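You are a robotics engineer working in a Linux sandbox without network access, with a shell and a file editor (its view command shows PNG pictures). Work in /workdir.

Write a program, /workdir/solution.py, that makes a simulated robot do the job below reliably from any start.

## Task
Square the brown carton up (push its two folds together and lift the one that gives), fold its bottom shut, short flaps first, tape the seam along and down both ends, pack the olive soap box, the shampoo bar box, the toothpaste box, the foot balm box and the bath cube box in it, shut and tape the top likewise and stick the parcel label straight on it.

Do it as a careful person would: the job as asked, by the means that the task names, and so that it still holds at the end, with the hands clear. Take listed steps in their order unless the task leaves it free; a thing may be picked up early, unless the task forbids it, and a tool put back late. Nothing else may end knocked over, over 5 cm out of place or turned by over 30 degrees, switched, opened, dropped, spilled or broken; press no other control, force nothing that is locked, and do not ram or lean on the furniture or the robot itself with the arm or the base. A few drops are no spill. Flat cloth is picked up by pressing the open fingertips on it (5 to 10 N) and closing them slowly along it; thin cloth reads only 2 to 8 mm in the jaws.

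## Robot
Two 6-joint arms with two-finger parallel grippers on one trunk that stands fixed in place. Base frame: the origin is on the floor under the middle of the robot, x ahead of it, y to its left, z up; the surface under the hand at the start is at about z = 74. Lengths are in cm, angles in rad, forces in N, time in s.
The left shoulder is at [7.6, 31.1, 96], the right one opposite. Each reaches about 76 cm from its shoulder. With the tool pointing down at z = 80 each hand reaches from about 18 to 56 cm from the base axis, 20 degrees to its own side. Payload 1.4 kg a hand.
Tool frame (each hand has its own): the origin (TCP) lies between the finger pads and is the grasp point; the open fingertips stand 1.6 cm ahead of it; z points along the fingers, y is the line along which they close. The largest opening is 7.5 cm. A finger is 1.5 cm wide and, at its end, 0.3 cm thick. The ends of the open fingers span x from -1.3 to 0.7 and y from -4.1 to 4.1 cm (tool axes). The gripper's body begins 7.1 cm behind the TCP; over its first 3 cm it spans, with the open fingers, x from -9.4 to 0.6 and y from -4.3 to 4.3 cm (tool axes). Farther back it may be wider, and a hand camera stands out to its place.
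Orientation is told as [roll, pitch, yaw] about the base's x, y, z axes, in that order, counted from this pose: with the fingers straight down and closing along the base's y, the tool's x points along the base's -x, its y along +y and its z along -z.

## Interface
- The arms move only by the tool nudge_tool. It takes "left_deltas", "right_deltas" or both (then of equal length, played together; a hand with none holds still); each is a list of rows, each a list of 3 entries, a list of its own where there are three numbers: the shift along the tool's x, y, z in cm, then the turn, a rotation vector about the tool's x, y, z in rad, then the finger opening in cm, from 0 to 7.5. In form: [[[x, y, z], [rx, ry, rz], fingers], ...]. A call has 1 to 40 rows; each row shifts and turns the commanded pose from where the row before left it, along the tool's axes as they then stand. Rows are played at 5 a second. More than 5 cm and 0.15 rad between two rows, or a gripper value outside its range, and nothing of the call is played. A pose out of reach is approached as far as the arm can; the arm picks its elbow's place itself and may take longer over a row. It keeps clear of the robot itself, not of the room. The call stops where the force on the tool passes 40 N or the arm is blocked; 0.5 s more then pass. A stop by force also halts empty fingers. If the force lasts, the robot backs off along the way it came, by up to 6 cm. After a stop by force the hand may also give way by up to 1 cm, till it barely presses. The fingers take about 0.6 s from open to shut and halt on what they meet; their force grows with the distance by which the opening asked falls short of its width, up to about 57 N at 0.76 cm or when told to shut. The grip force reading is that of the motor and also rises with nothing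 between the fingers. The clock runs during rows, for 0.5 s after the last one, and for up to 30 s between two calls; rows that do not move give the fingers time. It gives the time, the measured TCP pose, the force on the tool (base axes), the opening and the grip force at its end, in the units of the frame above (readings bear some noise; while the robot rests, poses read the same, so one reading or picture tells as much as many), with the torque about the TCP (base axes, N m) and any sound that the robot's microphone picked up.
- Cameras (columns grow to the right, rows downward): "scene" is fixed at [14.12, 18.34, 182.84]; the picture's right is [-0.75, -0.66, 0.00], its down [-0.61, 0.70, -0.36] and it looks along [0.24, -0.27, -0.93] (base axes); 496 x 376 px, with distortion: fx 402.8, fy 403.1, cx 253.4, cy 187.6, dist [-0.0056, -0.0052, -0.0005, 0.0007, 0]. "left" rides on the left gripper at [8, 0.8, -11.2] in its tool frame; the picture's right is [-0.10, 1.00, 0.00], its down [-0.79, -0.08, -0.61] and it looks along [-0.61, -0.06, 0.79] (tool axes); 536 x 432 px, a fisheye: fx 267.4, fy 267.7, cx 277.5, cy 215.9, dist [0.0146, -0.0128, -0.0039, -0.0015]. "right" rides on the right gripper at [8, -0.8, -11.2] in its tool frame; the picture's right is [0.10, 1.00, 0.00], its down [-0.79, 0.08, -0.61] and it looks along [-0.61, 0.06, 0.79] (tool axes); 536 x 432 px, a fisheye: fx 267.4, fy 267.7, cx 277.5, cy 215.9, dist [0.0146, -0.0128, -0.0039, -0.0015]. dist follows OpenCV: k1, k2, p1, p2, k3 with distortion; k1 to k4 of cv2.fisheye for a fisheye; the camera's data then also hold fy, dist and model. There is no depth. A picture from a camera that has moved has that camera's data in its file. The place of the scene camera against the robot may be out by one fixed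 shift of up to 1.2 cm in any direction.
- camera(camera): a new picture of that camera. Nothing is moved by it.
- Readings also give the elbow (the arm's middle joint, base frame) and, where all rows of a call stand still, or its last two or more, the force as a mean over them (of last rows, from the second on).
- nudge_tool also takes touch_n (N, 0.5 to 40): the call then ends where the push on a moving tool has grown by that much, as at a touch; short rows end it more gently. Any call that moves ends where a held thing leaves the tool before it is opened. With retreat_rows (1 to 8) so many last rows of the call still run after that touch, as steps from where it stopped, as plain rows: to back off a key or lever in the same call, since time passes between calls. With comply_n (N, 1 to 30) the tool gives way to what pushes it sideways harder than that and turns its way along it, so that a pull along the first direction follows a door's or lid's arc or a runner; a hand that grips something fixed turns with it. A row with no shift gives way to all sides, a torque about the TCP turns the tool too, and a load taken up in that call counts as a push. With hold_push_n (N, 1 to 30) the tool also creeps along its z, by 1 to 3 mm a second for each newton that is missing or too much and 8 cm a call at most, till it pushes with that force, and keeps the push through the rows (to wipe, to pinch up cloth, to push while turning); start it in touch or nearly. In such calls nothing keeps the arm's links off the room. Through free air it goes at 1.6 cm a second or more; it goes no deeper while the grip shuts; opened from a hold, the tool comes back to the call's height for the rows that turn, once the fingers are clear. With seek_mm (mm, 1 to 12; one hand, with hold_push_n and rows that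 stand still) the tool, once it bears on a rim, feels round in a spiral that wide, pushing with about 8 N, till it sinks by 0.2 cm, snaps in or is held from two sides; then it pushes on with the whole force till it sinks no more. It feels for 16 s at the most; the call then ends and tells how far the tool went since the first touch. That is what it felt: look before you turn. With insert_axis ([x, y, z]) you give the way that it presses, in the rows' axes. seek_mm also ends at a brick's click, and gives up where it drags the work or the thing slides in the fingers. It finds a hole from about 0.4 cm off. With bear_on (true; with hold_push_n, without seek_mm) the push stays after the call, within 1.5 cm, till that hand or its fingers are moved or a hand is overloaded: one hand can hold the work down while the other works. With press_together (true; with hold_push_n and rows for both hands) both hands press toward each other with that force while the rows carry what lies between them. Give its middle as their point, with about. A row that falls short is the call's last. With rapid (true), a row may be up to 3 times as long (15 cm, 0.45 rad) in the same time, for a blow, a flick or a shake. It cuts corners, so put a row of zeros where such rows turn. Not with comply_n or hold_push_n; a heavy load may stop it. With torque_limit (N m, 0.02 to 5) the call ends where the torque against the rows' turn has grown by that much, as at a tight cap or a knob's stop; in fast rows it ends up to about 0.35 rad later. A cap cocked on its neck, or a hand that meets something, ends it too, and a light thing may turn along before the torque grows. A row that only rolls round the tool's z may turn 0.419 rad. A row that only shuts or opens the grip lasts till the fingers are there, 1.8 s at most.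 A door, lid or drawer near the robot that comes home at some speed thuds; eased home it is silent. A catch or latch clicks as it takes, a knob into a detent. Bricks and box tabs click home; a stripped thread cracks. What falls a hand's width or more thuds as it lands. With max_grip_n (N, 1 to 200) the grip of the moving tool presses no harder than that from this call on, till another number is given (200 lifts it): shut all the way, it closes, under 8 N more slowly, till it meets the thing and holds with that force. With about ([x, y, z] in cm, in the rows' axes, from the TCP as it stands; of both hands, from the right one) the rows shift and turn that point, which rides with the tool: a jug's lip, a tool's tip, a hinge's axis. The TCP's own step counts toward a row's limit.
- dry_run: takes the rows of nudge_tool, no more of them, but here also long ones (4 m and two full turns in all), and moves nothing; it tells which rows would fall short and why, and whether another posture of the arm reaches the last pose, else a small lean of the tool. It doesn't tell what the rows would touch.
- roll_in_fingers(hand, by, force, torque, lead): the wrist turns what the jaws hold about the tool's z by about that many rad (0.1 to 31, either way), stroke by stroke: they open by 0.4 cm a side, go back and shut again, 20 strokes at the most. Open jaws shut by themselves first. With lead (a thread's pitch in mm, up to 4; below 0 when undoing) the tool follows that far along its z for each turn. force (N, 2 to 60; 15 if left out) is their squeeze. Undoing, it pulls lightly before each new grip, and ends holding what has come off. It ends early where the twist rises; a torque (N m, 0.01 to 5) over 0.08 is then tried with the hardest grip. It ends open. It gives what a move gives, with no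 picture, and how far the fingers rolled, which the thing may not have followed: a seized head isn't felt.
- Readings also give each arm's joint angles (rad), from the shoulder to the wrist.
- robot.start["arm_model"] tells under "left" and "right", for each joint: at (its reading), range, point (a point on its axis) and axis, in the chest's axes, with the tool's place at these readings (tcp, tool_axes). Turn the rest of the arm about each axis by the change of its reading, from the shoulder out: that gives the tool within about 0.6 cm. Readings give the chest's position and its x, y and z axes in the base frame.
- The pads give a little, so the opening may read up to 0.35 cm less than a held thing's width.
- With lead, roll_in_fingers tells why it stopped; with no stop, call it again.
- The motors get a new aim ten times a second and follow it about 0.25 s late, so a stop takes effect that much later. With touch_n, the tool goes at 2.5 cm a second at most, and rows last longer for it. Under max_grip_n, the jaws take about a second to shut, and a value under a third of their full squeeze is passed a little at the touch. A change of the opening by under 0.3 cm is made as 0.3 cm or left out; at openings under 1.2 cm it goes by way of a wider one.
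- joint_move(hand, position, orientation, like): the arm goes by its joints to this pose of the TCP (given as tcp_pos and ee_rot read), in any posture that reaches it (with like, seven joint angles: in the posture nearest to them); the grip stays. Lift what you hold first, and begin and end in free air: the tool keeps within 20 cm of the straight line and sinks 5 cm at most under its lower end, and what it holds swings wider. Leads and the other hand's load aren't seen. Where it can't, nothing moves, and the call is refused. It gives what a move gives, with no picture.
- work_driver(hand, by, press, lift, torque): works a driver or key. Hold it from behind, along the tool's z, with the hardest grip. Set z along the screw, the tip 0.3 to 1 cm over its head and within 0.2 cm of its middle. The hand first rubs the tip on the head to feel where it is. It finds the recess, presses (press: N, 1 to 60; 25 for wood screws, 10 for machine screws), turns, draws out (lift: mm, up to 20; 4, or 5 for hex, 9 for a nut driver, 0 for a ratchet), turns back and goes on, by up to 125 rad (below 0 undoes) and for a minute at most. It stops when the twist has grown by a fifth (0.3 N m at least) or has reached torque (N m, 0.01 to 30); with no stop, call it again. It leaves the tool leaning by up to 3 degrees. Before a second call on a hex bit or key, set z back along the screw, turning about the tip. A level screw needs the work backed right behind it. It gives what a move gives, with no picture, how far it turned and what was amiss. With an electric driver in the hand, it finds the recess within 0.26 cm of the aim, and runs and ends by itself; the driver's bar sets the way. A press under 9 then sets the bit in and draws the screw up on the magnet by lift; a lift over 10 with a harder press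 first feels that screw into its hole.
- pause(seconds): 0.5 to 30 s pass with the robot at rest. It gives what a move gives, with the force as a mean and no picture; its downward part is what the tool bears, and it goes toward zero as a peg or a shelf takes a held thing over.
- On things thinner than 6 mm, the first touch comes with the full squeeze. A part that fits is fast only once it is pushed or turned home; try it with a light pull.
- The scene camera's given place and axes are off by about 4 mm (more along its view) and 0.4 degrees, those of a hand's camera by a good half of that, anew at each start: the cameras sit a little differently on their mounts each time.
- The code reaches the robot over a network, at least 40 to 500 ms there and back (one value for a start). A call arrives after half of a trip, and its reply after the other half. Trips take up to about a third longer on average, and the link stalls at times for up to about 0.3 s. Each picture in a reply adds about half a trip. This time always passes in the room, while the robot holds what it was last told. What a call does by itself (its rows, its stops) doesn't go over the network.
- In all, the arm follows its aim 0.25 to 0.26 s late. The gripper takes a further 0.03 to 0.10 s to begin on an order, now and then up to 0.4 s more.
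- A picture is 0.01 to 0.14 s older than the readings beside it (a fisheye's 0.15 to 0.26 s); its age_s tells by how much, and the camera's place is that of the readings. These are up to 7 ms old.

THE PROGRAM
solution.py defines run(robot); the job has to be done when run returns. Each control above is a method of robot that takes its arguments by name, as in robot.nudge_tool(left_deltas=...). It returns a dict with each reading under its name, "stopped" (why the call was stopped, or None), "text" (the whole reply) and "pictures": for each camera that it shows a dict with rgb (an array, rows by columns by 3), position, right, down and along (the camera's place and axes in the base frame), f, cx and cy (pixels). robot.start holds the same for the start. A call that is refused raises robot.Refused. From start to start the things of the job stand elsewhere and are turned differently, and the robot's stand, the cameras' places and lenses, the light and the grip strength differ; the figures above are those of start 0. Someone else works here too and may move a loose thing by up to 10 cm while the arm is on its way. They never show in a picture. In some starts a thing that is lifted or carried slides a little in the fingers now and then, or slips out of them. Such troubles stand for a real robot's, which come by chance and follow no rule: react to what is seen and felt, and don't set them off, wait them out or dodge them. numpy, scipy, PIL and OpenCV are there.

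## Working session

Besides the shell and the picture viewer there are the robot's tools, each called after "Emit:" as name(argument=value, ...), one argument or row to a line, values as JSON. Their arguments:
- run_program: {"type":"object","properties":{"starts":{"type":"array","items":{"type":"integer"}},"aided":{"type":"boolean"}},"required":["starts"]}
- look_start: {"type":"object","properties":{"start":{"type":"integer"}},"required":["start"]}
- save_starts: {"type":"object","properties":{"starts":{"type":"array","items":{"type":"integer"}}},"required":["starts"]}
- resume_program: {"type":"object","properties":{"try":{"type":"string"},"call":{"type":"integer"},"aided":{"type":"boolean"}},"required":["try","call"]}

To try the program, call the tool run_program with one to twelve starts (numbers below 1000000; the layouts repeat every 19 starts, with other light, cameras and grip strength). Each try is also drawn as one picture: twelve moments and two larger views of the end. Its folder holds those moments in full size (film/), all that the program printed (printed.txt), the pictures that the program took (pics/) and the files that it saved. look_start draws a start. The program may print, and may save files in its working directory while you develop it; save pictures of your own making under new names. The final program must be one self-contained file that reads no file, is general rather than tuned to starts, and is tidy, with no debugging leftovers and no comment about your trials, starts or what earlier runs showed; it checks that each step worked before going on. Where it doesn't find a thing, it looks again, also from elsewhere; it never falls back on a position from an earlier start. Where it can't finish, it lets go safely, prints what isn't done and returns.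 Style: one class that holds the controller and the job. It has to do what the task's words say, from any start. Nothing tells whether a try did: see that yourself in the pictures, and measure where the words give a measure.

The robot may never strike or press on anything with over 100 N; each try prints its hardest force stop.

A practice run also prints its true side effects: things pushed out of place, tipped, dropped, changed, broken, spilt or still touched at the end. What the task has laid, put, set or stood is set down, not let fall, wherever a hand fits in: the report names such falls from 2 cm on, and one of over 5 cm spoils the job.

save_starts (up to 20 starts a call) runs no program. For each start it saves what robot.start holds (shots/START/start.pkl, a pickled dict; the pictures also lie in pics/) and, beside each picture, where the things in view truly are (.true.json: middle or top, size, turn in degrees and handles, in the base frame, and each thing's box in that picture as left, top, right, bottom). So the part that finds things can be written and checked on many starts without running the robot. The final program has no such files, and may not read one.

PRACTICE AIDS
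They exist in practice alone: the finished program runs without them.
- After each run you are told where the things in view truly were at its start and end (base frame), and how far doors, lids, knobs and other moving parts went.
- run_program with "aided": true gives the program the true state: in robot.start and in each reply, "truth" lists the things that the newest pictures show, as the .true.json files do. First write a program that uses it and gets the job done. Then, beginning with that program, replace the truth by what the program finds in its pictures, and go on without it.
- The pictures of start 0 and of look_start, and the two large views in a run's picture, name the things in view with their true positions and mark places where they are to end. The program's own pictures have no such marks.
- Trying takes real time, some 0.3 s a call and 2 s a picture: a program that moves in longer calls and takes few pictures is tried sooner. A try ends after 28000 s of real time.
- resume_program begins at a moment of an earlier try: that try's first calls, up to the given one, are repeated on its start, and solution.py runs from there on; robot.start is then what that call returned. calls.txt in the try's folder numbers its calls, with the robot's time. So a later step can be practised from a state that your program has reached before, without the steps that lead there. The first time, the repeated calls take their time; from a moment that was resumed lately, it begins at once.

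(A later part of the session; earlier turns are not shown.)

```bash
cd /workdir && cat src/j_label.py src/i_gun.py
```

```text
    # ---------------------------------------------------------------- the label

    @staticmethod
    def pinch(spot, way, posture, gap=0.0):
        """The aim that has the fingertips over and under a level sheet, whose far end lies that way."""
        skew, pitch, side, _ = posture
        z = turned(UP, skew) @ way
        return fingertip(spot, turned(np.cross(UP, way), pitch) @ frame(z, side * np.cross(UP, z)), gap)

    def peeling(self, posture):
        """The aims that take the label by its free end and draw it off the feeder."""
        middle, way = np.array([*self.poses["feeder"][:2], 81.5]), heading(self.poses["feeder"][2])
        draw = posture[-1]
        return [self.pinch(middle - (4 + back) * way + z * UP, way, posture, gap) for back, z, gap in
                ((7, 1.5, 2.5), (3.5, 0, 2.5), (0, 0, 2.5), (draw / 3, 1, 0.0), (0.9 * draw, 7, 0.0), (draw, 13, 0.0))]

    def laying(self, posture, side, end, turn=0):
        """The aims that set the label's far end on a long flap of the carton, if that were turned so far, lower the
        label and draw the fingers off it."""
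        way, across = (turned(UP, turn) @ axis for axis in (end * self.seam()[1], side * self.carton.R[:, 1]))
        far = self.seam()[0] + 3.5 * across + LABEL[0] / 2 * way
        steps = [(45, 0, 4, 0.0), *((angle, 0, 0, 0.0) for angle in (45, 35, 25, 15, 8)),
                 (8, 0, 0.7, 1.5), (8, 5, 0.7, 1.5), (8, 5, 5, 1.5)]
        return [self.pinch(far - (9.5 * heading(angle)[0] + back) * way + (9.5 * heading(angle)[1] + z) * UP, way, posture, gap)
                for angle, back, z, gap in steps]

    def take_label(self):
        """Takes the label off the feeder, in a way in which it can be laid on the carton."""
        self.locate("feeder")
        if any(self.look_at("right", np.array([*self.poses["feeder"][:2], 81.5]), far) for far in (26, 34)):
            self.confirm("feeder", "right")
        del self.blocks["feeder"][1:]
        postures = choices(graded(range(-60, 61, 5), 0, 40), graded((20, 27, 34), 27, 20), graded((-1, 1)), graded((9, 3), 9, 5))
        postures = [(-score, option) for score, option, _ in
                    self.ranked("right", lambda _, *o: self.peeling(o), postures, need=-0.1, enough=1.0, count=len(postures))]
        turns = [(0, 0), *((3 + abs(turn) / 50, turn) for turn in (-60, -45, -30, 30, 45, 60))]
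        options = choices(postures, graded((1, -1), 1, 2), graded((-1, 1)), turns)
        for _ in range(4):
            posture, _, _, turn = self.choose(["right"], lambda _, *o: self.laying(*o), options, "lay the label", ignore=CARTON)[1]
            if not turn:
                break
            self.park()
            self.slide_carton(self.carton.centre[:2], bearing(self.carton.R[:, 0]) + turn)
            self.see_carton()
        else:
            raise Trouble("the carton does not turn to where the label can be laid on it")
        self.travel(right=self.peeling(posture)[0], rest=2)
        self.confirm("feeder", "right", turn=0.2)
        aims, way = self.peeling(posture), heading(self.poses["feeder"][2])
        self.move(right=aims[1], step=1.2)
        for back in (0.0, 0.8, 1.5):
            self.move(right=aims[2]._replace(p=aims[2].p - back * way), step=1.2, rest=2)
            self.fingers("right", 0.0, rest=5, max_grip_n=30)
            self.dbg_label("pinched")  #dbg
            if self.opening("right") < 0.25:
                break
            self.fingers("right", aims[2].gap)
        else:
            raise Trouble("the label's free end is not in the fingers")
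        self.move(right=aims[3:], step=1.2)
        self.dbg_label("peeled")  #dbg
        droop = self.aim["right"].R.T @ (way - 0.8 * UP)
        self.held["right"] = Load(np.array([(*(TIP + far * droop), 3.0) for far in (3, 6)]), TIP, 0.0)
        self.carrying["right"] = "label", posture

    def lay_label(self):
        """Lays the label in the fingers on the carton."""
        posture, options = self.carrying["right"][1], choices(graded((1, -1), 1, 2), graded((-1, 1)))
        with self.unloaded("right"):
            place = self.choose(["right"], lambda _, *o: self.laying(posture, *o), options, "lay the label", ignore=CARTON)[1]
        aims = self.laying(posture, *place)
        self.approach(right=aims[0], ignore=CARTON[:1])
        self.held["right"] = self.carrying["right"] = None
        self.dbg_label("over")  #dbg
        self.move(right=aims[1:6], step=1.0, rest=1)
        self.dbg_label("laid")  #dbg
        self.move(right=aims[6], rest=3)
        self.move(right=aims[7:], step=1.0)
        self.dbg_label("left")  #dbg

    def label_shows(self):
        """Whether the label is seen to lie on the carton."""
        self.park()
        return self.find("label", self.look("scene"), self.carton.centre[:2], 9)

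    def press_label(self):
        """Presses the label on, from its middle out."""
        top, d, _ = self.seam()
        middle = np.array([*self.poses["label"][:2], top[2]])

        def plan(_, spin, lean):
            R = tilted(spin, lean, 0, d)
            return [fingertip(middle + along * d + z * UP, R, 4.0, -push * UP) for along in (0, 4.3, -4.3)
                    for z, push in ((2, 0), (0, 0), (0, 12), (0, 0), (2, 0))]

        options = choices(graded((0, 180)), graded(range(-30, 31, 10), 0, 40))
        hand, option = self.choose(SIDE, plan, options, "press the label on", ignore=(*CARTON, "label"))
        aims = plan(hand, *option)
        self.approach(**{hand: aims[0]}, ignore=CARTON[:1])
        self.move(**{hand: aims[1:]}, step=1.2)
        self.dbg_label("pressed")  #dbg

    # ---------------------------------------------------------------- the tape gun

    @staticmethod
    def gun_aim(centre, R, lean=18, side=1, gap=0.0):
        """The tool at the gun's handle, leaning toward its nose; for taping, with the camera on that side (1)."""
        hold = leaning(AHEAD, lean, side * AHEAD)
        return Aim(centre + R @ GUN_GRIP, R @ hold, gap, None, hold.T @ (GUN_ROLLER - GUN_GRIP))

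    def at_gun(self, pose, grip, *heights, gap=0.0, roll=0):
        """The aims at and over the gun as it lies there, with the tool rolled so far round its handle."""
        aims = [self.gun_aim(np.array([*pose[:2], 76.9 + z]), turned(UP, pose[2]), *grip, gap) for z in heights]
        return [aim._replace(R=turned(heading(pose[2]), roll) @ aim.R) for aim in aims]

    def take_gun(self, grip=(18, 1), lift=8, roll=0):
        self.travel(right=self.at_gun(self.poses["gun"], grip, 8, gap=6.0, roll=roll), rest=2)
        self.confirm("gun", "right")
        if self.gun_home is None:
            self.gun_home = self.poses["gun"]
        self.move(right=self.at_gun(self.poses["gun"], grip, 4, 0, gap=6.0, roll=roll), step=2.0)
        self.come_down("right")
        self.fingers("right", 3.2, rest=1, max_grip_n=200)
        self.fingers("right", 0.0)
        self.dbg("gun", "right")  #dbg
        if not 1.8 < self.opening("right") < 2.6 + abs(roll) / 30:
            raise Trouble("the tape gun's handle is not in the fingers")
        hold = self.gun_aim(np.zeros(3), np.eye(3), *grip)
        balls = np.column_stack([(GUN_BALLS[:, :3] - hold.p) @ hold.R, GUN_BALLS[:, 3]])
        self.held["right"] = Load(balls, (np.array([1.0, 0.0, -0.3]) - hold.p) @ hold.R, 4.5)
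        self.carrying["right"] = "gun", grip
        del self.blocks["gun"]
        self.move(right=self.at_gun(self.poses["gun"], grip, lift, roll=roll), step=2.0)

    def lay_gun(self, pose, lift=7):
        over, near, down = self.at_gun(pose, self.carrying["right"][1], lift, 1.5, 0)
        self.travel(right=over)
        self.move(right=near, step=2.0)
        self.move(right=down._replace(push=-5.5 * UP), step=0.5)
        self.held["right"] = self.carrying["right"] = None
        self.move(right=down)
        self.fingers("right", 6.0)
        self.set_pose("gun", pose)
        self.move(right=self.shifted("right", 8 * UP))
        self.dbg_thing("gun", pose)  #dbg

    def shift_gun(self, goal):
        """Lays the gun there by whichever grip serves both places, or turned only halfway where none does."""
        start = self.poses["gun"]
        halfway = np.array([*goal[:2], goal[2] + wrapped(start[2] - goal[2]) / 2])

        def plan(_, pose, hold):
            lean, side, roll = hold
            return [*self.at_gun(start, (lean, side), 8, 0, gap=6.0, roll=roll),
                    *self.at_gun(pose, (lean, side), 8 + abs(roll) / 8, 0, gap=6.0)]

        holds = choices(graded(range(-40, 51, 10), 20, 40), graded((-1, 1)), graded((-35, -20, 0, 20, 35), 0, 12))
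        below = [*self.blocks["gun"], level_block(*start[:2], TABLE, (80, 80, 0))]
        holds = [(cost, hold) for cost, hold in holds if body_gap(plan("right", goal, hold)[1], below) > 0]
        poses = [(0, goal)] + [(3, halfway)] * bool(self.room(outline(moved(bulk_of("gun"), *halfway)), ("gun",)) > 0.5)
        pose, (*grip, roll) = self.choose(["right"], plan, choices(poses, holds), "move the tape gun",
                                          ignore=("gun", "table", *CARTON))[1]
        self.take_gun(grip, 4 + abs(roll) / 8, roll)
        self.lay_gun(pose, 4 + abs(roll) / 8)

    def ready_gun(self):
        """Sees to it that the gun lies out of the way, and such that the hand can take it for taping."""
        def fits(pose, slack):
            points, aims = outline(moved(bulk_of("gun"), *pose)[::2], 4.0), self.at_gun(pose, (18, 1), 8, 0, gap=6.0)
            return (self.rate("right", aims, ("gun", "table", *CARTON))[0] > 0.02 + 0.06 * slack
                    and min(block_distance(site, points).min() for site in sites) > 2 * slack
                    and self.room(points, ("gun",)) > 3 * slack - 1
                    and (not slack or self.table_margin([pose[:2]]) > min(margin, 6)))

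        home = self.poses["gun"] if self.gun_home is None else self.gun_home
        sites = [level_block(*self.site("flat")[0], TABLE, (36, 52, 20))]
        if self.carton.shear < 10:
            sites += self.flat_sweep(self.flat_place(("gun", *BOXES)))
        margin = self.table_margin([home[:2]])
        changes = choices(graded(range(-12, 13, 3), 0, 10), graded(range(-21, 10, 3), 0, 10), graded(range(0, 71, 5), 0, 40))
        for _ in range(2):
            if fits(self.poses["gun"], 0):
                return
            pose = next((home + change for slack in (1, 0.4) for _, change in changes if fits(home + change, slack)), None)
            if pose is None:
                raise Trouble("there is no room for the tape gun")
            self.shift_gun(pose)

    def return_gun(self):
        """Lays the gun back where it was."""
        for _ in range(4):
            self.locate("gun")
            off = self.poses["gun"] - self.gun_home
            if np.hypot(*off[:2]) < 2.0 and abs(wrapped(off[2])) < 12:
                return
            self.shift_gun(self.gun_home)
        raise Trouble("the tape gun does not come to lie where it was")
```

```bash
cd /workdir && awk '/^== fold2/,0' runs/101_start302/log.txt | cut -c1-200 | sed -n '38,75p'; sed -n '515,526p' runs/101_start302/calls.txt; grep -n "MOVED.*carton" runs/101_*/log.txt runs/095_*/log.txt | cut -c1-200
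```

```text
  R509 (11.4 1.8 50.0 1.0 7.0) -> (13.9 -0.6 0.2) f (-1.3 1.1 -5.1) [44.7, 0.2, 79.2] -33.0 
   !! near right -1.5 robot in roll<tape<tape_shut
  R510 (13.9 -0.8 50.0) -> (14.2 0.1 -0.4) f (-0.1 -0.4 -0.0) [44.7, 0.2, 79.2] -33.0 
   !! near right -1.0 robot in roll<tape<tape_shut
  R511 (12.4 -0.8 50.0 -3.0 0.8) -> (13.1 0.1 -0.9) f (-3.6 0.0 -1.1) [44.7, 0.2, 79.2] -33.0  heard: rip
   !! near right -0.9 robot in roll<tape<tape_shut
  R512 (13.1 -0.6 50.0 -5.0 0.9) -> (13.0 -0.5 -0.8) f (-2.8 -2.7 1.2) [44.7, 0.2, 79.2] -33.0 
   !! near right -0.9 robot in roll<tape<tape_shut
  R513 (13.1 -2.7 50.0 -5.0 0.9) -> (13.0 -0.5 -2.5) f (-4.0 -1.2 -0.0) [44.7, 0.2, 79.2] -33.0  heard: rip
   !! near right -0.9 robot in roll<tape<tape_shut
  R514 (13.1 -5.8 50.0 -5.0 0.9) -> (13.1 -0.5 -5.6) f (-5.0 -0.2 -0.9) [44.7, 0.2, 79.2] -33.0  heard: rip, snap, rip
   !! near right -0.9 robot in roll<tape<tape_shut
  R515 (14.6 -5.2 40.0) -> (14.6 -0.3 -5.0) f (0.9 -1.5 0.6) [44.7, 0.2, 79.2] -33.0 
  R516 (16.1 -4.3 30.0) -> (16.2 -0.3 -4.3) f (0.9 -1.8 1.6) [44.7, 0.2, 79.2] -33.0 
  R517 (18.1 -3.7 30.0) -> (18.2 -0.3 -3.2) f (-0.4 0.2 -1.0) [44.7, 0.2, 79.2] -33.0 
  R518 (20.1 -3.1 30.0) -> (20.2 -0.3 -2.8) f (0.1 -0.7 0.2) [44.7, 0.2, 79.2] -33.0 
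   !! near right -1.2 robot in roll<tape<tape_shut
  R519 (22.1 -2.5 30.0) -> (22.2 -0.4 -2.3) f (-0.0 -0.6 0.3) [44.7, 0.2, 79.2] -33.0  heard: snap
   ** MOVED[521] brown carton [44.6, 0.4, 79.7] -33.0 -> [50.6, 12.9, 79.2] -22.0 hand 40
   ** MOVED[521] bath cube box [38.1, -8.4, 76.3] -33.0 -> [45.8, 2.6, 76.2] -21.0 hand 39
   !! near right 0.2 robot in travel<lay_gun<tape_shut
   laid[527] gun (43 -49 23) err (-0.4 -0.1 1.2)
      top 1 (0.56 0.00)
      top 1 (1.00 0.44)
   SEE[529] (47.8 5.3 79.3) yaw -21 sh 90 fl (89 89 90 88) agree 0.95 sup 1.00 (0.51 0.47 0.54 0.62 0.52 0.44 0.49 1.17 0.64 1.09 1.12 1.10 1.13 1.15) | err (0.2 -0.1) yaw 0.5 sh 0.1  [50.6, 12.9, 79.
      tape (0.91 0.92 0.90 0.94 0.95 0.92 0.91 0.95 0.95 0.96 0.97) (0.52 0.52 0.50 0.55 0.55 0.52 0.51 0.55 0.55 0.56 0.58)
      tape (0.85 0.84 0.85) (0.47 0.45 0.46)
      tape (0.53 0.52 0.54) (0.09 0.08 0.10)
!! TROUBLE tape2 534 the tape does not lie along the seam and down both ends | None | tape_shut < attempt
Trouble: the tape does not lie along the seam and down both ends.
      top 1 (1.00 0.44)
   SEE[538] (47.8 5.3 79.3) yaw -21 sh 90 fl (89 89 90 89) agree 0.95 sup 1.00 (1.18 0.64 1.12 1.16 1.15 1.16 1.18) | err (0.2 -0.1) yaw 0.6 sh 0.1  [50.6, 12.9, 79.2] | exp (-0.0 0.0) -0 -0
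   find[538s] gun 0.00/0.98/(-0.0) (43 -49 22) at (43.3 -48.6 22.0)
   choose fold a long flap [(-1.56, 'left', (-5, (20, 50, 45)))]
      slip ['(1.26)']
      flap 540 (-3.5 6.3 0.4 -0.0) ftf=90 rtf=90 btf=90 ltf=98 [50.6, 12.9, 79.2]
      flap 541 (9.3 6.5 0.4 -0.0) ftf=90 rtf=90 btf=90 ltf=98 [50.6, 12.9, 79.2]
      flap 542 (23.9 6.2 0.3 0.2) ftf=90 rtf=90 btf=90 ltf=98 [50.6, 12.9, 79.2]
515 1324.4 s nudge_tool
516 1325.7 s nudge_tool
517 1326.9 s nudge_tool
518 1328.1 s nudge_tool
519 1329.3 s nudge_tool
520 1330.9 s nudge_tool
521 1337.3 s nudge_tool
522 1346.3 s nudge_tool
523 1347.7 s nudge_tool
524 1350.8 s nudge_tool
525 1351.8 s nudge_tool
526 1353.6 s nudge_tool
runs/101_start302/log.txt:494:   ** MOVED[521] brown carton [44.6, 0.4, 79.7] -33.0 -> [50.6, 12.9, 79.2] -22.0 hand 40
runs/101_start336/log.txt:484:   ** MOVED[515] brown carton [43.4, 0.4, 79.9] -34.0 -> [49.0, 13.5, 79.2] -22.0 hand 41
runs/095_start331/log.txt:473:   ** MOVED[526] brown carton [44.2, -0.7, 80.4] -34.0 -> [50.3, 10.8, 79.2] -25.0 hand 40
```

```bash
cd /workdir && for r in 101_start302 101_start336 095_start331 101_start329 101_start337 101_start339 101_start341 101_start347 101_start349 101_start333; do echo $r; grep -A1 " steady " runs/$r/log.txt | grep -v "^--" | cut -c1-150; done; python3 - <<'E'
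import pickle
E
awk '/^== fold2/,0' runs/101_start336/log.txt | cut -c1-170 | sed -n '20,62p'
```

```text
101_start302
  T236 steady wall=90 bbf=91 fbf=91 lbf=99 rbf=99 ([35.2, -13.7, 87.1], -33.0, 90) 
       l: e=(-0.2 0.6 -0.3) f=(0.4 -2.8 -15.7) g=0.0 
  T499 steady wall=90 bbf=90 btf=90 ftf=90 ltf=99 rtf=90 ([44.7, 0.2, 79.2], -33.0, 90) 
       l: e=(-0.3 0.8 -0.3) f=(0.4 -3.1 -15.9) g=0.0 
101_start336
  T219 steady wall=88 bbf=91 fbf=90 lbf=98 rbf=98 ([34.8, -13.5, 87.1], -35.0, 90) 
       l: e=(-0.4 0.4 -0.1) f=(0.4 -1.7 -16.0) g=0.0 
  T493 steady wall=88 btf=90 ftf=90 ltf=98 rtf=90 ([43.8, 0.2, 79.2], -34.0, 90) 
       l: e=(-0.4 0.6 -0.3) f=(0.3 -2.1 -15.8) g=0.0 
095_start331
  T208 steady wall=91 bbf=91 fbf=91 lbf=98 rbf=98 ([35.5, -13.8, 87.1], -32.0, 90) 
       l: e=(-0.3 0.7 -0.5) f=(0.6 -2.9 -15.6) g=0.0 
  T504 steady wall=91 bbf=90 btf=90 ftf=90 ltf=96 rtf=90 ([44.2, -0.8, 79.2], -34.0, 90) 
       l: e=(-0.2 1.1 -0.5) f=(0.5 -4.4 -16.2) g=0.0 
101_start329
  T219 steady wall=89 bbf=91 fbf=91 lbf=98 rbf=98 ([34.3, -13.6, 87.1], -35.0, 90) 
       l: e=(-0.1 0.8 -0.5) f=(0.1 -2.9 -15.7) g=0.0 
  T478 steady wall=89 bbf=90 btf=90 ftf=90 ltf=99 rtf=90 ([44.0, -0.2, 79.2], -34.0, 90) 
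       l: e=(0.2 0.9 -0.5) f=(-0.3 -2.9 -15.9) g=0.0 
101_start337
  T233 steady wall=89 bbf=91 fbf=91 lbf=98 rbf=98 ([34.8, -14.3, 87.1], -33.0, 90) 
       l: e=(-0.1 0.6 -0.7) f=(0.3 -1.7 -15.1) g=0.0 
  T321 steady wall=89 bbf=91 btf=-2 fbf=91 lbf=97 rbf=98 ([34.8, -14.4, 87.1], -33.0, 90) 
       l: e=(-0.2 0.6 -0.6) f=(0.7 -2.3 -15.2) g=0.0 
  T583 steady wall=89 bbf=90 btf=90 ftf=90 ltf=96 rtf=90 ([44.2, -0.2, 79.2], -34.0, 90) 
       l: e=(0.2 0.6 -0.7) f=(0.2 -2.5 -15.1) g=0.0 
101_start339
  T204 steady wall=91 bbf=91 btf=-1 fbf=90 lbf=99 rbf=96 ([34.8, -14.3, 87.1], -32.0, 90) 
       l: e=(0.1 0.5 -0.2) f=(0.4 -2.2 -16.3) g=0.0 
  T466 steady wall=91 bbf=90 btf=90 ftf=90 ltf=99 rtf=90 ([44.8, -0.1, 79.2], -33.0, 90) 
       l: e=(-0.0 1.0 -0.3) f=(-0.6 -2.9 -15.9) g=0.0 
101_start341
  T207 steady wall=88 bbf=90 fbf=91 lbf=98 rbf=96 ([34.0, -13.8, 87.1], -34.0, 90) 
       l: e=(-0.3 0.5 -0.4) f=(0.4 -2.0 -15.2) g=0.0 
  T486 steady wall=88 btf=90 ftf=90 ltf=95 rbf=90 rtf=90 ([43.7, -0.2, 79.2], -34.0, 90) 
       l: e=(-0.1 0.5 -0.5) f=(0.2 -2.0 -14.9) g=0.0 
101_start347
  T215 steady wall=90 bbf=91 fbf=91 lbf=99 rbf=99 ([35.6, -13.8, 87.1], -32.0, 90) 
       l: e=(0.1 0.7 -0.5) f=(0.5 -3.1 -15.9) g=0.0 
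  T475 steady wall=90 bbf=90 btf=90 ftf=90 ltf=98 rtf=90 ([44.6, -0.1, 79.2], -34.0, 90) 
       l: e=(-0.2 1.0 -0.4) f=(0.2 -3.3 -15.9) g=0.0 
101_start349
  T215 steady wall=88 bbf=91 fbf=90 lbf=98 rbf=97 ([34.1, -13.8, 87.1], -33.0, 90) 
       l: e=(-0.0 0.6 -0.6) f=(-0.1 -1.2 -15.2) g=0.0 
  T511 steady wall=88 bbf=90 btf=90 ftf=90 ltf=98 rtf=90 ([43.9, -0.2, 79.2], -34.0, 90) 
       l: e=(-0.2 0.7 -0.7) f=(0.1 -1.4 -15.1) g=0.0 
101_start333
  T219 steady wall=90 bbf=91 btf=-1 fbf=91 lbf=98 rbf=98 ([35.0, -13.9, 87.1], -33.0, 90) 
       l: e=(-0.2 0.6 -0.5) f=(0.3 -1.9 -15.8) g=0.0 
  T478 steady wall=90 btf=90 ftf=90 ltf=98 rbf=90 rtf=90 ([44.0, -0.1, 79.2], -34.0, 90) 
       l: e=(-0.2 1.0 -0.5) f=(-0.1 -2.8 -15.9) g=0.0 
  R485 (-11.0 1.3 -5.0 0.8 9.0) -> (-10.6 -0.3 1.1) f (0.7 0.8 -9.4) [43.8, 0.2, 79.2] -34.0  heard: rip
  R486 (-9.3 1.3 -5.0 1.2 11.0) -> (-9.3 -0.2 1.1) f (1.2 0.1 -11.0) [43.8, 0.2, 79.2] -34.0  heard: rip
  R487 (-7.8 1.3 -5.0 1.2 11.0) -> (-7.8 0.1 1.1) f (1.1 -0.1 -10.8) [43.8, 0.2, 79.2] -34.0 
  R488 (-6.3 1.3 -5.0 1.2 11.0) -> (-6.6 0.2 1.1) f (1.2 -0.2 -10.8) [43.8, 0.2, 79.2] -34.0  heard: rip
  R489 (-4.8 1.3 -5.0 1.2 11.0) -> (-5.1 0.3 1.1) f (1.1 -0.5 -10.4) [43.8, 0.2, 79.2] -34.0  heard: rip
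  R490 (-3.3 1.3 -5.0 1.2 11.0) -> (-3.5 0.2 1.2) f (1.1 -0.4 -10.5) [43.8, 0.2, 79.2] -34.0  heard: rip
  T493 steady wall=88 btf=90 ftf=90 ltf=98 rtf=90 ([43.8, 0.2, 79.2], -34.0, 90) 
       l: e=(-0.4 0.6 -0.3) f=(0.3 -2.1 -15.8) g=0.0 
  R494 (-1.8 1.3 -1.0 1.2 11.0) -> (-1.5 0.1 1.2) f (0.9 -0.6 -10.5) [43.8, 0.2, 79.2] -34.0  heard: rip
  R495 (-0.2 1.3 4.0 1.2 11.0) -> (0.4 0.0 1.2) f (0.8 0.1 -11.3) [43.8, 0.2, 79.2] -34.0  heard: rip
  R496 (1.4 1.3 10.0 1.2 11.0) -> (1.9 0.2 1.3) f (0.8 0.2 -11.3) [43.8, 0.2, 79.2] -34.0 
  R497 (3.0 1.3 17.0 1.2 10.5) -> (3.3 0.5 1.3) f (0.9 -0.8 -9.6) [43.8, 0.2, 79.2] -34.0  heard: rip
  R498 (4.5 1.3 25.0 1.2 10.0) -> (5.2 0.4 1.3) f (0.9 -0.8 -9.1) [43.8, 0.2, 79.2] -34.0  heard: rip
  R499 (6.1 1.3 33.0 1.2 9.5) -> (6.9 0.5 1.3) f (1.0 -1.1 -8.1) [43.8, 0.2, 79.2] -34.0  heard: rip
  R500 (7.7 1.3 42.0 1.2 9.0) -> (8.8 0.6 1.3) f (1.4 -1.5 -7.5) [43.8, 0.2, 79.2] -34.0  heard: rip
  R501 (9.3 1.3 50.0 1.2 7.5) -> (10.5 0.4 1.4) f (0.9 -1.1 -7.2) [43.8, 0.2, 79.2] -34.0  heard: rip
   !! near right 0.0 robot in roll<tape<tape_shut
  R502 (10.9 1.4 50.0 1.0 7.0) -> (13.1 0.1 0.4) f (-0.2 -0.5 -5.5) [43.8, 0.2, 79.2] -34.0 
   !! near right -0.7 robot in roll<tape<tape_shut
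  R503 (11.7 1.4 50.0 1.0 7.0) -> (14.7 -1.2 -2.3) f (0.3 -0.7 0.0) [43.8, 0.2, 79.2] -34.0 
   !! near right -2.8 robot in roll<tape<tape_shut
  R504 (14.7 -1.2 50.0) -> (14.7 -0.0 -1.5) f (0.2 0.0 1.8) [43.8, 0.2, 79.2] -34.0 
   !! near right -2.3 robot in roll<tape<tape_shut
  R505 (13.2 -1.2 50.0 -3.0 0.8) -> (12.7 -0.3 -1.2) f (-2.8 0.5 -0.2) [43.9, 0.2, 79.2] -34.0  heard: rip
   !! near right -1.1 robot in roll<tape<tape_shut
  R506 (12.7 -1.0 50.0 -5.0 0.9) -> (12.6 -0.2 -1.2) f (-6.3 2.3 -1.0) [43.9, 0.2, 79.2] -34.0 
   !! near right -0.7 robot in roll<tape<tape_shut
  R507 (12.7 -3.1 50.0 -5.0 0.9) -> (12.7 0.2 -3.1) f (-5.9 1.6 -0.8) [43.9, 0.2, 79.2] -34.0  heard: rip
   !! near right -0.8 robot in roll<tape<tape_shut
  R508 (12.7 -6.2 50.0 -5.0 0.9) -> (12.7 0.3 -6.3) f (-5.7 1.1 -0.7) [43.9, 0.2, 79.2] -34.0  heard: rip, snap, rip
   !! near right -0.7 robot in roll<tape<tape_shut
  R509 (14.2 -5.6 40.0) -> (14.1 0.4 -5.7) f (-0.1 0.1 0.7) [43.9, 0.2, 79.2] -34.0 
  R510 (15.7 -4.7 30.0) -> (15.7 0.6 -4.7) f (0.0 -0.7 1.1) [43.9, 0.2, 79.2] -34.0 
  R511 (17.7 -4.1 30.0) -> (17.9 0.8 -3.8) f (-0.5 0.1 -0.3) [43.9, 0.2, 79.2] -34.0 
  R512 (19.7 -3.5 30.0) -> (19.7 0.7 -3.1) f (-0.8 1.0 -1.0) [43.9, 0.2, 79.2] -34.0 
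   !! near right -1.0 robot in roll<tape<tape_shut
  R513 (21.7 -2.9 30.0) -> (21.8 0.6 -2.6) f (-1.0 1.3 -1.1) [43.9, 0.2, 79.2] -34.0  heard: snap
   ** MOVED[515] brown carton [43.4, 0.4, 79.9] -34.0 -> [49.0, 13.5, 79.2] -22.0 hand 41
   ** MOVED[515] foot balm box [43.4, -13.1, 76.7] -125.0 -> [52.0, 0.4, 76.5] -105.0 hand 46
   laid[521] gun (54 -53 26) err (-0.0 -0.3 -0.4)
      top 1 (0.56 0.00)
      top 1 (1.00 0.56)
   SEE[523] (46.6 5.7 79.3) yaw -22 sh 90 fl (90 90 90 90) agree 0.96 sup 1.00 (0.37 0.40 0.55 0.37 0.34 0.29 0.35 1.18 0.72 1.08 1.10 1.11 1.11 1.16) | err (0.7 -0.3) ya
```

```bash
cd /workdir && awk '/^== p4/,0' runs/101_start317/log.txt | cut -c1-200 | head -50; cat src/g_boxes.py
```

```text
== p4 call 391 t=1023
   cpu 92
      top 1 (0.13 0.09)
   SEE[392] (40.3 -0.4 79.3) yaw -41 sh 90 fl (1 2 -1 -1) agree 0.94 sup 0.85 (1.15) | err (0.5 -0.3) yaw 0.5 sh 0.1  [45.3, 6.0, 79.2] | exp (0.0 -0.0) 0 -0
   choose pack the toothpaste box [(-1.41, 'left', ((0, -35, -2.6), 0, 0))]
      clear ['0.8 l0 (-1 4 -6)', '0.8 l0 (-1 4 -6)', '0.8 l0 (-1 4 -6)', '1.6 l0 (-1 4 -6)', '3.1 l0 (-0 3 -2)', '5.4 l0 (0 3 1)'] tcp (-6.1 3.0 3.1)
   find[396h] toothpa 0.00/0.82/(-1.9) (48 22 170) err (2.6 -0.5 1.2)
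  T398 picked toothpaste box wall=89 bbf=90 fbf=90 ftf=1 lbf=92 rbf=93 ([45.3, 6.0, 79.2], -42.0, 90) 
       l: e=(0.1 0.1 0.2) f=(0.8 -0.3 -1.2) g=2.92 
      still (1.00 0.73)
  T406 set toothpaste box wall=89 bbf=90 btf=-2 fbf=90 ftf=1 lbf=92 rbf=92 rtf=-1 ([45.3, 6.0, 79.2], -42.0, 90) 
       l: e=(-0.0 0.1 0.5) f=(1.4 -0.5 -2.1) g=2.92 
      top 1 (0.15 0.10)
   SEE[410] (40.3 -0.4 79.3) yaw -42 sh 90 fl (1 2 -1 -1) agree 0.94 sup 0.84 (1.15) | err (0.5 -0.3) yaw 0.5 sh 0.1  [45.3, 6.0, 79.2] | exp (0.0 -0.0) 0 -0
   changed 24.75
  T414 packed wall=0  ([45.3, 6.0, 79.2], -42.0, 90) 
        olive so (1.4 4.0 2.2) yaw 2 tilt 5 [74.4, 78.1]
        shampoo  (-7.3 3.8 2.4) yaw 2 tilt 2 [74.8, 78.0]
        toothpas (-0.4 3.6 5.8) yaw 0 tilt 90 [78.0, 81.7]
        foot bal (-6.6 -3.4 2.7) yaw 89 tilt 2 [74.8, 78.6]
        bath cub (1.5 -2.7 2.4) yaw -3 tilt 5 [74.4, 78.3]
== p5 call 414 t=1084
   cpu 95
   pair take the carton by its flaps -1.16 {'left': (1, 1, -50, 3.5, 0), 'right': (3, 1, -10, 0, 0)} ['(0.27 6.33)', '(0.30 5.45)']
      still (1.00 0.26)
  T418 gripped wall=89 bbf=90 fbf=90 ftf=-1 rtf=-1 ([45.3, 6.0, 79.2], -42.0, 90) 
       l: e=(-0.0 0.1 -0.0) f=(1.1 -0.3 -0.5) g=0.26 r: e=(0.1 -0.0 0.1) f=(-0.2 -0.1 -0.3) g=0.26 
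   ** MOVED[419] olive soap box [41.9, 3.5, 76.2] 140.0 -> [45.3, -2.6, 76.1] 93.0 hand 14
   ** MOVED[419] shampoo bar box [48.3, -2.4, 76.4] 140.0 -> [45.3, -11.2, 76.3] 93.0 hand 18
   ** MOVED[419] toothpaste box [43.0, 2.1, 79.8] 137.0 -> [45.0, -4.3, 79.6] 90.0 hand 12
   ** MOVED[419] foot balm box [42.9, -7.3, 76.7] -134.0 -> [38.1, -10.6, 76.6] 179.0 hand 17
   ** MOVED[419] bath cube box [37.4, -1.4, 76.3] -45.0 -> [38.6, -2.6, 76.2] -92.0 hand 16
  T419 led wall=89 bbf=90 btf=-1 fbf=90 rtf=-1 ([49.4, -3.4, 79.2], -89.0, 90) 
       l: e=(0.4 0.2 0.0) f=(-0.1 -0.6 -0.2) g=0.26 r: e=(0.3 -0.2 0.2) f=(-0.8 0.1 -0.4) g=0.26 
      top 1 (0.01 0.00)
      top 1 (0.03 0.00)
   SEE[423] (41.7 -3.8 79.3) yaw -88 sh 90 fl (1 1 -0 1) agree 0.96 sup 0.72 (1.14 0.69) | err (0.4 -0.3) yaw 0.6 sh 0.1  [49.4, -3.4, 79.2] | exp (-0.7 -0.2) -2 -0
   pair fold the short flaps -0.01 {'left': (180, 40, 0), 'right': (180, 40, 0)} ['(0.58 1.97)', '(0.51 2.07)']
      still (1.00 0.27)
  T426 pushed wall=89 fbf=90 lbf=90 ltf=107 rbf=90 rtf=108 ([49.4, -3.4, 79.2], -89.0, 90) 
       l: e=(3.5 -1.9 3.6) f=(-0.7 4.1 -10.8) g=0.0 r: e=(0.4 -0.5 0.5) f=(0.5 1.0 -7.7) g=0.0 
!! TROUBLE fold2 426 a short flap does not go in | None | shut_short_flaps < fold_shut < attempt
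Trouble: a short flap does not go in.
      top 1 (0.48 0.00)
      top 1 (0.48 0.00)
   SEE[432] (41.5 -3.5 79.3) yaw -89 sh 90 fl (95 -0 92 73) agree 0.94 sup 0.95 (1.11 1.09 1.13 1.09 1.16 1.02 1.04) | err (0.3 0.0) yaw 0.1 sh 0.1  [49.4, -3.4, 79.2] | exp (0.2 -0.3) 0 0
   find[432s] gun 0.00/0.97/(-0.0) (55 -53 26) at (55.0 -52.6 26.2)
   pair fold the short flaps -0.01 {'left': (180, 40, 0), 'right': (180, 40, 0)} ['(0.57 1.97)', '(0.54 2.07)']
      still (1.03 2.79)
  T435 pushed wall=89 btf=-1 ltf=108 rbf=90 rtf=108 ([49.4, -3.4, 79.2], -89.0, 90) 

    # ---------------------------------------------------------------- the boxes

    @staticmethod
    def box_grip(box, quarter, pitch, offset):
        """The tool's pose at a box, and the box's width between the fingers."""
        x = turned(UP, 90 * quarter) @ box.R[:, 0]
        spot = box.centre + offset * x + (box.half[2] - 0.3) * UP
        return Aim(spot, leaning(x, pitch, x), 7.5), 2 * box.half[1 - quarter % 2]

    @staticmethod
    def before(aim, share):
        """An aim on the way to a grip, from which the hand's camera sees the box."""
        return aim._replace(p=aim.p + share * (2.5 * UP - 5.5 * aim.R[:, 2]))

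    @staticmethod
    def as_load(box, aim):
        r = box.half.min()
        spread = [np.linspace(r - half, half - r, int(half / r + 0.99)) for half in box.half]
        centres = (box.centre + np.array(list(itertools.product(*spread))) @ box.R.T - aim.p) @ aim.R
        return Load(np.column_stack([centres, np.full(len(centres), r + 0.2)]), (box.centre - aim.p) @ aim.R, 0.7)

    def box_grips(self, name, hand, loosely=False):
        """The ways in which a hand can take a box, the best first; loosely, also near its ends."""
        box = self.blocks[name][0]

        def plan(_, *grip):
            aim = self.box_grip(box, *grip)[0]
            return [self.before(aim, 1.0), self.before(aim, 0.5), aim, aim._replace(p=aim.p + 6 * UP)]

        spares = [min(box.half[0] - 1.6, 2.6)] + [min(box.half[0] - 1.1, 4.0)] * loosely
        options = choices(graded((0, 1, 2, 3) if box.half[0] < 3 else (0, 2)), graded(range(-55, 41, 5), -20, 200),
                          graded([0, *spares, *np.negative(spares)], 0, 10))
        return self.ranked(hand, plan, options, (name,), need=0.2, enough=1.0, count=len(options))

    def pick(self, hand, name, grip):
        """Takes a box and lifts it."""
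        aim = self.box_grip(self.blocks[name][0], *grip)[0]
        self.travel(**{hand: self.before(aim, 1.0)}, rest=2)
        self.confirm(name, hand)
        if self.sizes[name] != BOXES[name]:
            raise Trouble(f"the {name} stands on edge")
        box = self.blocks[name][0]
        aim, width = self.box_grip(box, *grip)
        self.move(**{hand: [self.before(aim, 0.6), aim]}, step=2.0)
        self.come_down(hand)
        self.fingers(hand, 0.0, rest=5, max_grip_n=14)
        self.dbg("picked " + name, hand)  #dbg
        if not -0.8 < self.opening(hand) - width < 0.6:
            raise Trouble(f"the {name} is not in the fingers")
        self.held[hand], self.carrying[hand] = self.as_load(box, aim), (name, grip)
        del self.blocks[name]
        out = max(17.5 - corners([box])[:, 0].min(), 0) * AHEAD
        self.move(**{hand: [self.shifted(hand, out + z * UP) for z in (0.7, 6)]}, step=2.0)

    def let_go(self, hand, name, box, gap):
        self.held[hand] = self.carrying[hand] = None
        self.fingers(hand, gap)
        self.blocks[name], self.poses[name] = [box], np.array([*box.centre[:2], bearing(box.R[:, 0])])

    def pack(self, name):
        """Sets a box down at its place in the carton, leaning so that the hand keeps to the carton's middle."""
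        hand, box = "left", self.blocks[name][0]
        along, side, inner, roll, height = PLACES[name]
        _, d, across = self.seam()
        floor = np.array([*self.carton.centre[:2], TABLE + 2 * CARD + height])

        def setting(grip, tilt, up, share=1.0, back=0.0):
            aim, width = self.box_grip(box, *grip)
            lying = turned(UP, bearing(d) - bearing(box.R[:, 0]) - 90 * grip[0])
            turn = turned(d, -side * roll * share) @ turned(across, tilt) @ lying
            low = ((corners([box]) - box.centre) @ turn[2]).min()
            aside = side * (inner + width / 2) * across
            centre = floor + (along - back) * d + share * aside * np.cos(np.radians(1.6 * roll)) + (up - low) * UP
            flat = Block(floor + along * d + aside + box.half[2] * UP, lying @ box.R, box.half)
            return Aim(centre + turn @ (aim.p - box.centre), turn @ aim.R, width + 1.1), flat

        def plan(_, grip, tilt, back):
            return [setting(grip, tilt, *step)[0] for step in
                    ((0.1,), (2, 1, back), (4.5, 1, back), (7.5, 0.75, back), (10.5, 0.5, back), (19.3 - height, 0.3, back))]

        grips = [(-score, option) for score, option, _ in self.box_grips(name, hand) if min(along, option[2]) < 0]
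        options = choices(grips, graded((-8, -4, 0, 4, 8, 12), 0, 40), graded((0, -0.8), 0, 10))
        option = self.choose([hand], plan, options, "pack the " + name, ignore=("carton", *BOXES), need=-0.5, enough=3)[1]
        aims = plan(hand, *option)
        print("      clear", [self.nearest(hand, a) for a in aims], "tcp", F([(aims[0].p - floor) @ v for v in (d, across, UP)]))  #dbg
        self.pick(hand, name, option[0])
        carried = [aim._replace(gap=0.0) for aim in aims]
        self.approach(left=carried[-1])
        for k in (4, 3, 2, 1, 0):
            self.move(left=carried[k], step=2.0)
            high = self.pose(hand)[0][2] - aims[k].p[2]
            if high > 1.6:
                break
        self.dbg("set " + name, hand)  #dbg
        if high > 1.6 and self.pose(hand)[0][2] - aims[0].p[2] > 2.4 + 0.3 * self.tries:
            self.move(left=carried[min(k + 2, 5):], step=2.0)
            raise Trouble(f"the {name} does not go down into the carton")
        if high > 1.0:
            self.move(left=self.shifted(hand, (high - 0.5) * UP))
        self.let_go(hand, name, setting(*option[:2], 0)[1], aims[0].gap)
        self.move(left=[self.shifted(hand, 2.5 * UP), *aims[3:]])

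    def contents(self):
        """What shows in the open carton from above: tint and light on a grid at the height of the boxes."""
        view = self.see_carton()
        top, d, across = self.seam()
        if any(self.look_at("left", top - 7 * UP, far, slant=13) for far in (38, 42)):
            view = self.look("left")
        along, aside = np.meshgrid(np.arange(-10.5, 10.6, 0.5), np.arange(-7.0, 7.1, 0.5))
        pixels = project(view, top - 7 * UP + along[..., None] * d + aside[..., None] * across)
        return np.stack([sampled(layer, pixels) for layer in (view.tint[..., 0], view.tint[..., 1], 0.4 * view.light)], -1)

    @staticmethod
    def lying(name, spot, turn):
        """A box on a spot of the table, turned so far from pointing at the left shoulder."""
        return level_block(*spot[:2], TABLE + BOXES[name][2] / 2, BOXES[name], bearing(spot - SHOULDERS["left"]) + turn)

    def places_for(self, hand, name, within, gone):
        """Where a hand may set a box down, so near to the left shoulder, and what it costs. The left hand keeps off
        the site, the right one within the reach of both."""
        site, far = self.work_room(), {each: np.hypot(*(self.spots - SHOULDERS[each]).T[:2]) for each in SIDE}
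        reach = np.maximum(*far.values()) - 45
        if hand == "left":
            reach = np.abs(far[hand] - 42) + 30 * (far[hand] > REACHES[name])

        def cost(k, turn):
            points = outline([self.lying(name, self.spots[k], turn)], 3.0)
            if hand == "left" and min(block_distance(block, points).min() for block in site) < 1.0:
                return np.inf
            margin, room = self.table_margin(points[points[:, 2] < TABLE + 0.1, :2]), self.room(points, (name, *gone))
            return np.inf if margin < 0.5 or room < 1 else (max(6 - room, 0) ** 2 / 9 + max(6 - margin, 0) / 3 + reach[k] / 12
                                                           + abs(turn) / (60 if far[hand][k] < 58 else 12))

        places = [(cost(k, turn), (tuple(self.spots[k]), turn)) for k in np.flatnonzero(far["left"] < within)
                  for turn in (0, -30, 30, -60, 60)]
        return sorted(place for place in places if place[0] < 10)[:200]

    def free_places(self, hand, name, within=68):
        """The places for a box, each with what it costs to find places for the other boxes after it."""
        site = self.work_room()
        waiting = [other for other in BOXES if hand == "left" and other != name and self.in_the_way(other, site)]
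        own = self.places_for(hand, name, within, waiting)
        if not (own and waiting):
            return own[:60]
        names, prices, places = zip(*((each, *place) for each in (name, *waiting)
                                      for place in (own if each == name else self.places_for(hand, each, 68, [name, *waiting]))))
        grid = np.array([(x, y, TABLE + 1.5) for x in range(15, 80) for y in range(-10, 62)])
        boxes = [self.lying(each, *place) for each, place in zip(names, places)]
        taken = np.float32([block_distance(box, grid) < 0 for box in boxes])
        needed = np.float32([np.any([block_distance(block, grid) < 1 for block in self.room_at(box)], 0) for box in boxes])
        clash = needed @ taken.T + taken @ needed.T > 0
        least = np.inf
        for _ in range(100):
            blocked, total = clash[:len(own)], np.array(prices[:len(own)])
            for other in self.random.permutation(waiting):
                costs = np.where(blocked | (np.array(names) != other), 20, prices)
                best = (costs + self.random.uniform(0, 3, len(prices))).argmin(1)
                blocked, total = blocked | clash[best], total + costs[range(len(own)), best]
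            least = np.minimum(least, total)
        return sorted(zip(least, places))[:60]

    @staticmethod
    def room_at(box):
        """The room that a box and the left hand at it take. Where the hand reaches far, its camera hangs low."""
        far = np.hypot(*(box.centre - SHOULDERS["left"])[:2]) > 58
        return [box, box._replace(half=np.array([1.5, 4.3, 1.5])),
                Block(box.centre - 14.5 * far * box.R[:, 0], box.R, np.full(3, 1.5))]

    def put_aside(self, hand, name, places):
        """Sets a box down at the best of these places."""
        box = level_block(*self.poses[name][:2], TABLE + BOXES[name][2] / 2, BOXES[name], self.poses[name][2])

        def setting(grip, spot, turn, half):
            aim, flat = self.box_grip(box, *grip)[0], self.lying(name, spot, turn + half - 90 * (grip[0] % 2))
            return Aim(flat.centre + flat.R @ box.R.T @ (aim.p - box.centre), flat.R @ box.R.T @ aim.R, 7.5), flat

        def plan(_, grip, place, half):
            aim = setting(grip, *place, half)[0]
            return [aim, aim._replace(p=aim.p + 6 * UP)]

        if self.held[hand]:
            grips = [(0.0, self.carrying[hand][1])]
        else:
            grips = [(-score, option) for score, option, _ in self.box_grips(name, hand, loosely=True)]
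        options = choices(grips, places, graded((0, 180)))
        with self.unloaded(hand):
            option = self.choose([hand], plan, options, "move the " + name, ignore=(name,), need=0.3, enough=1.0)[1]
        if not self.held[hand]:
            self.pick(hand, name, option[0])
        down, over = plan(hand, *option)
        self.travel(**{hand: over._replace(gap=0.0)})
        self.move(**{hand: down._replace(gap=0.0)}, step=2.0)
        self.let_go(hand, name, setting(option[0], *option[1], option[2])[1], 7.5)
        self.move(**{hand: over})
        self.dbg_thing(name, self.poses[name])  #dbg
```

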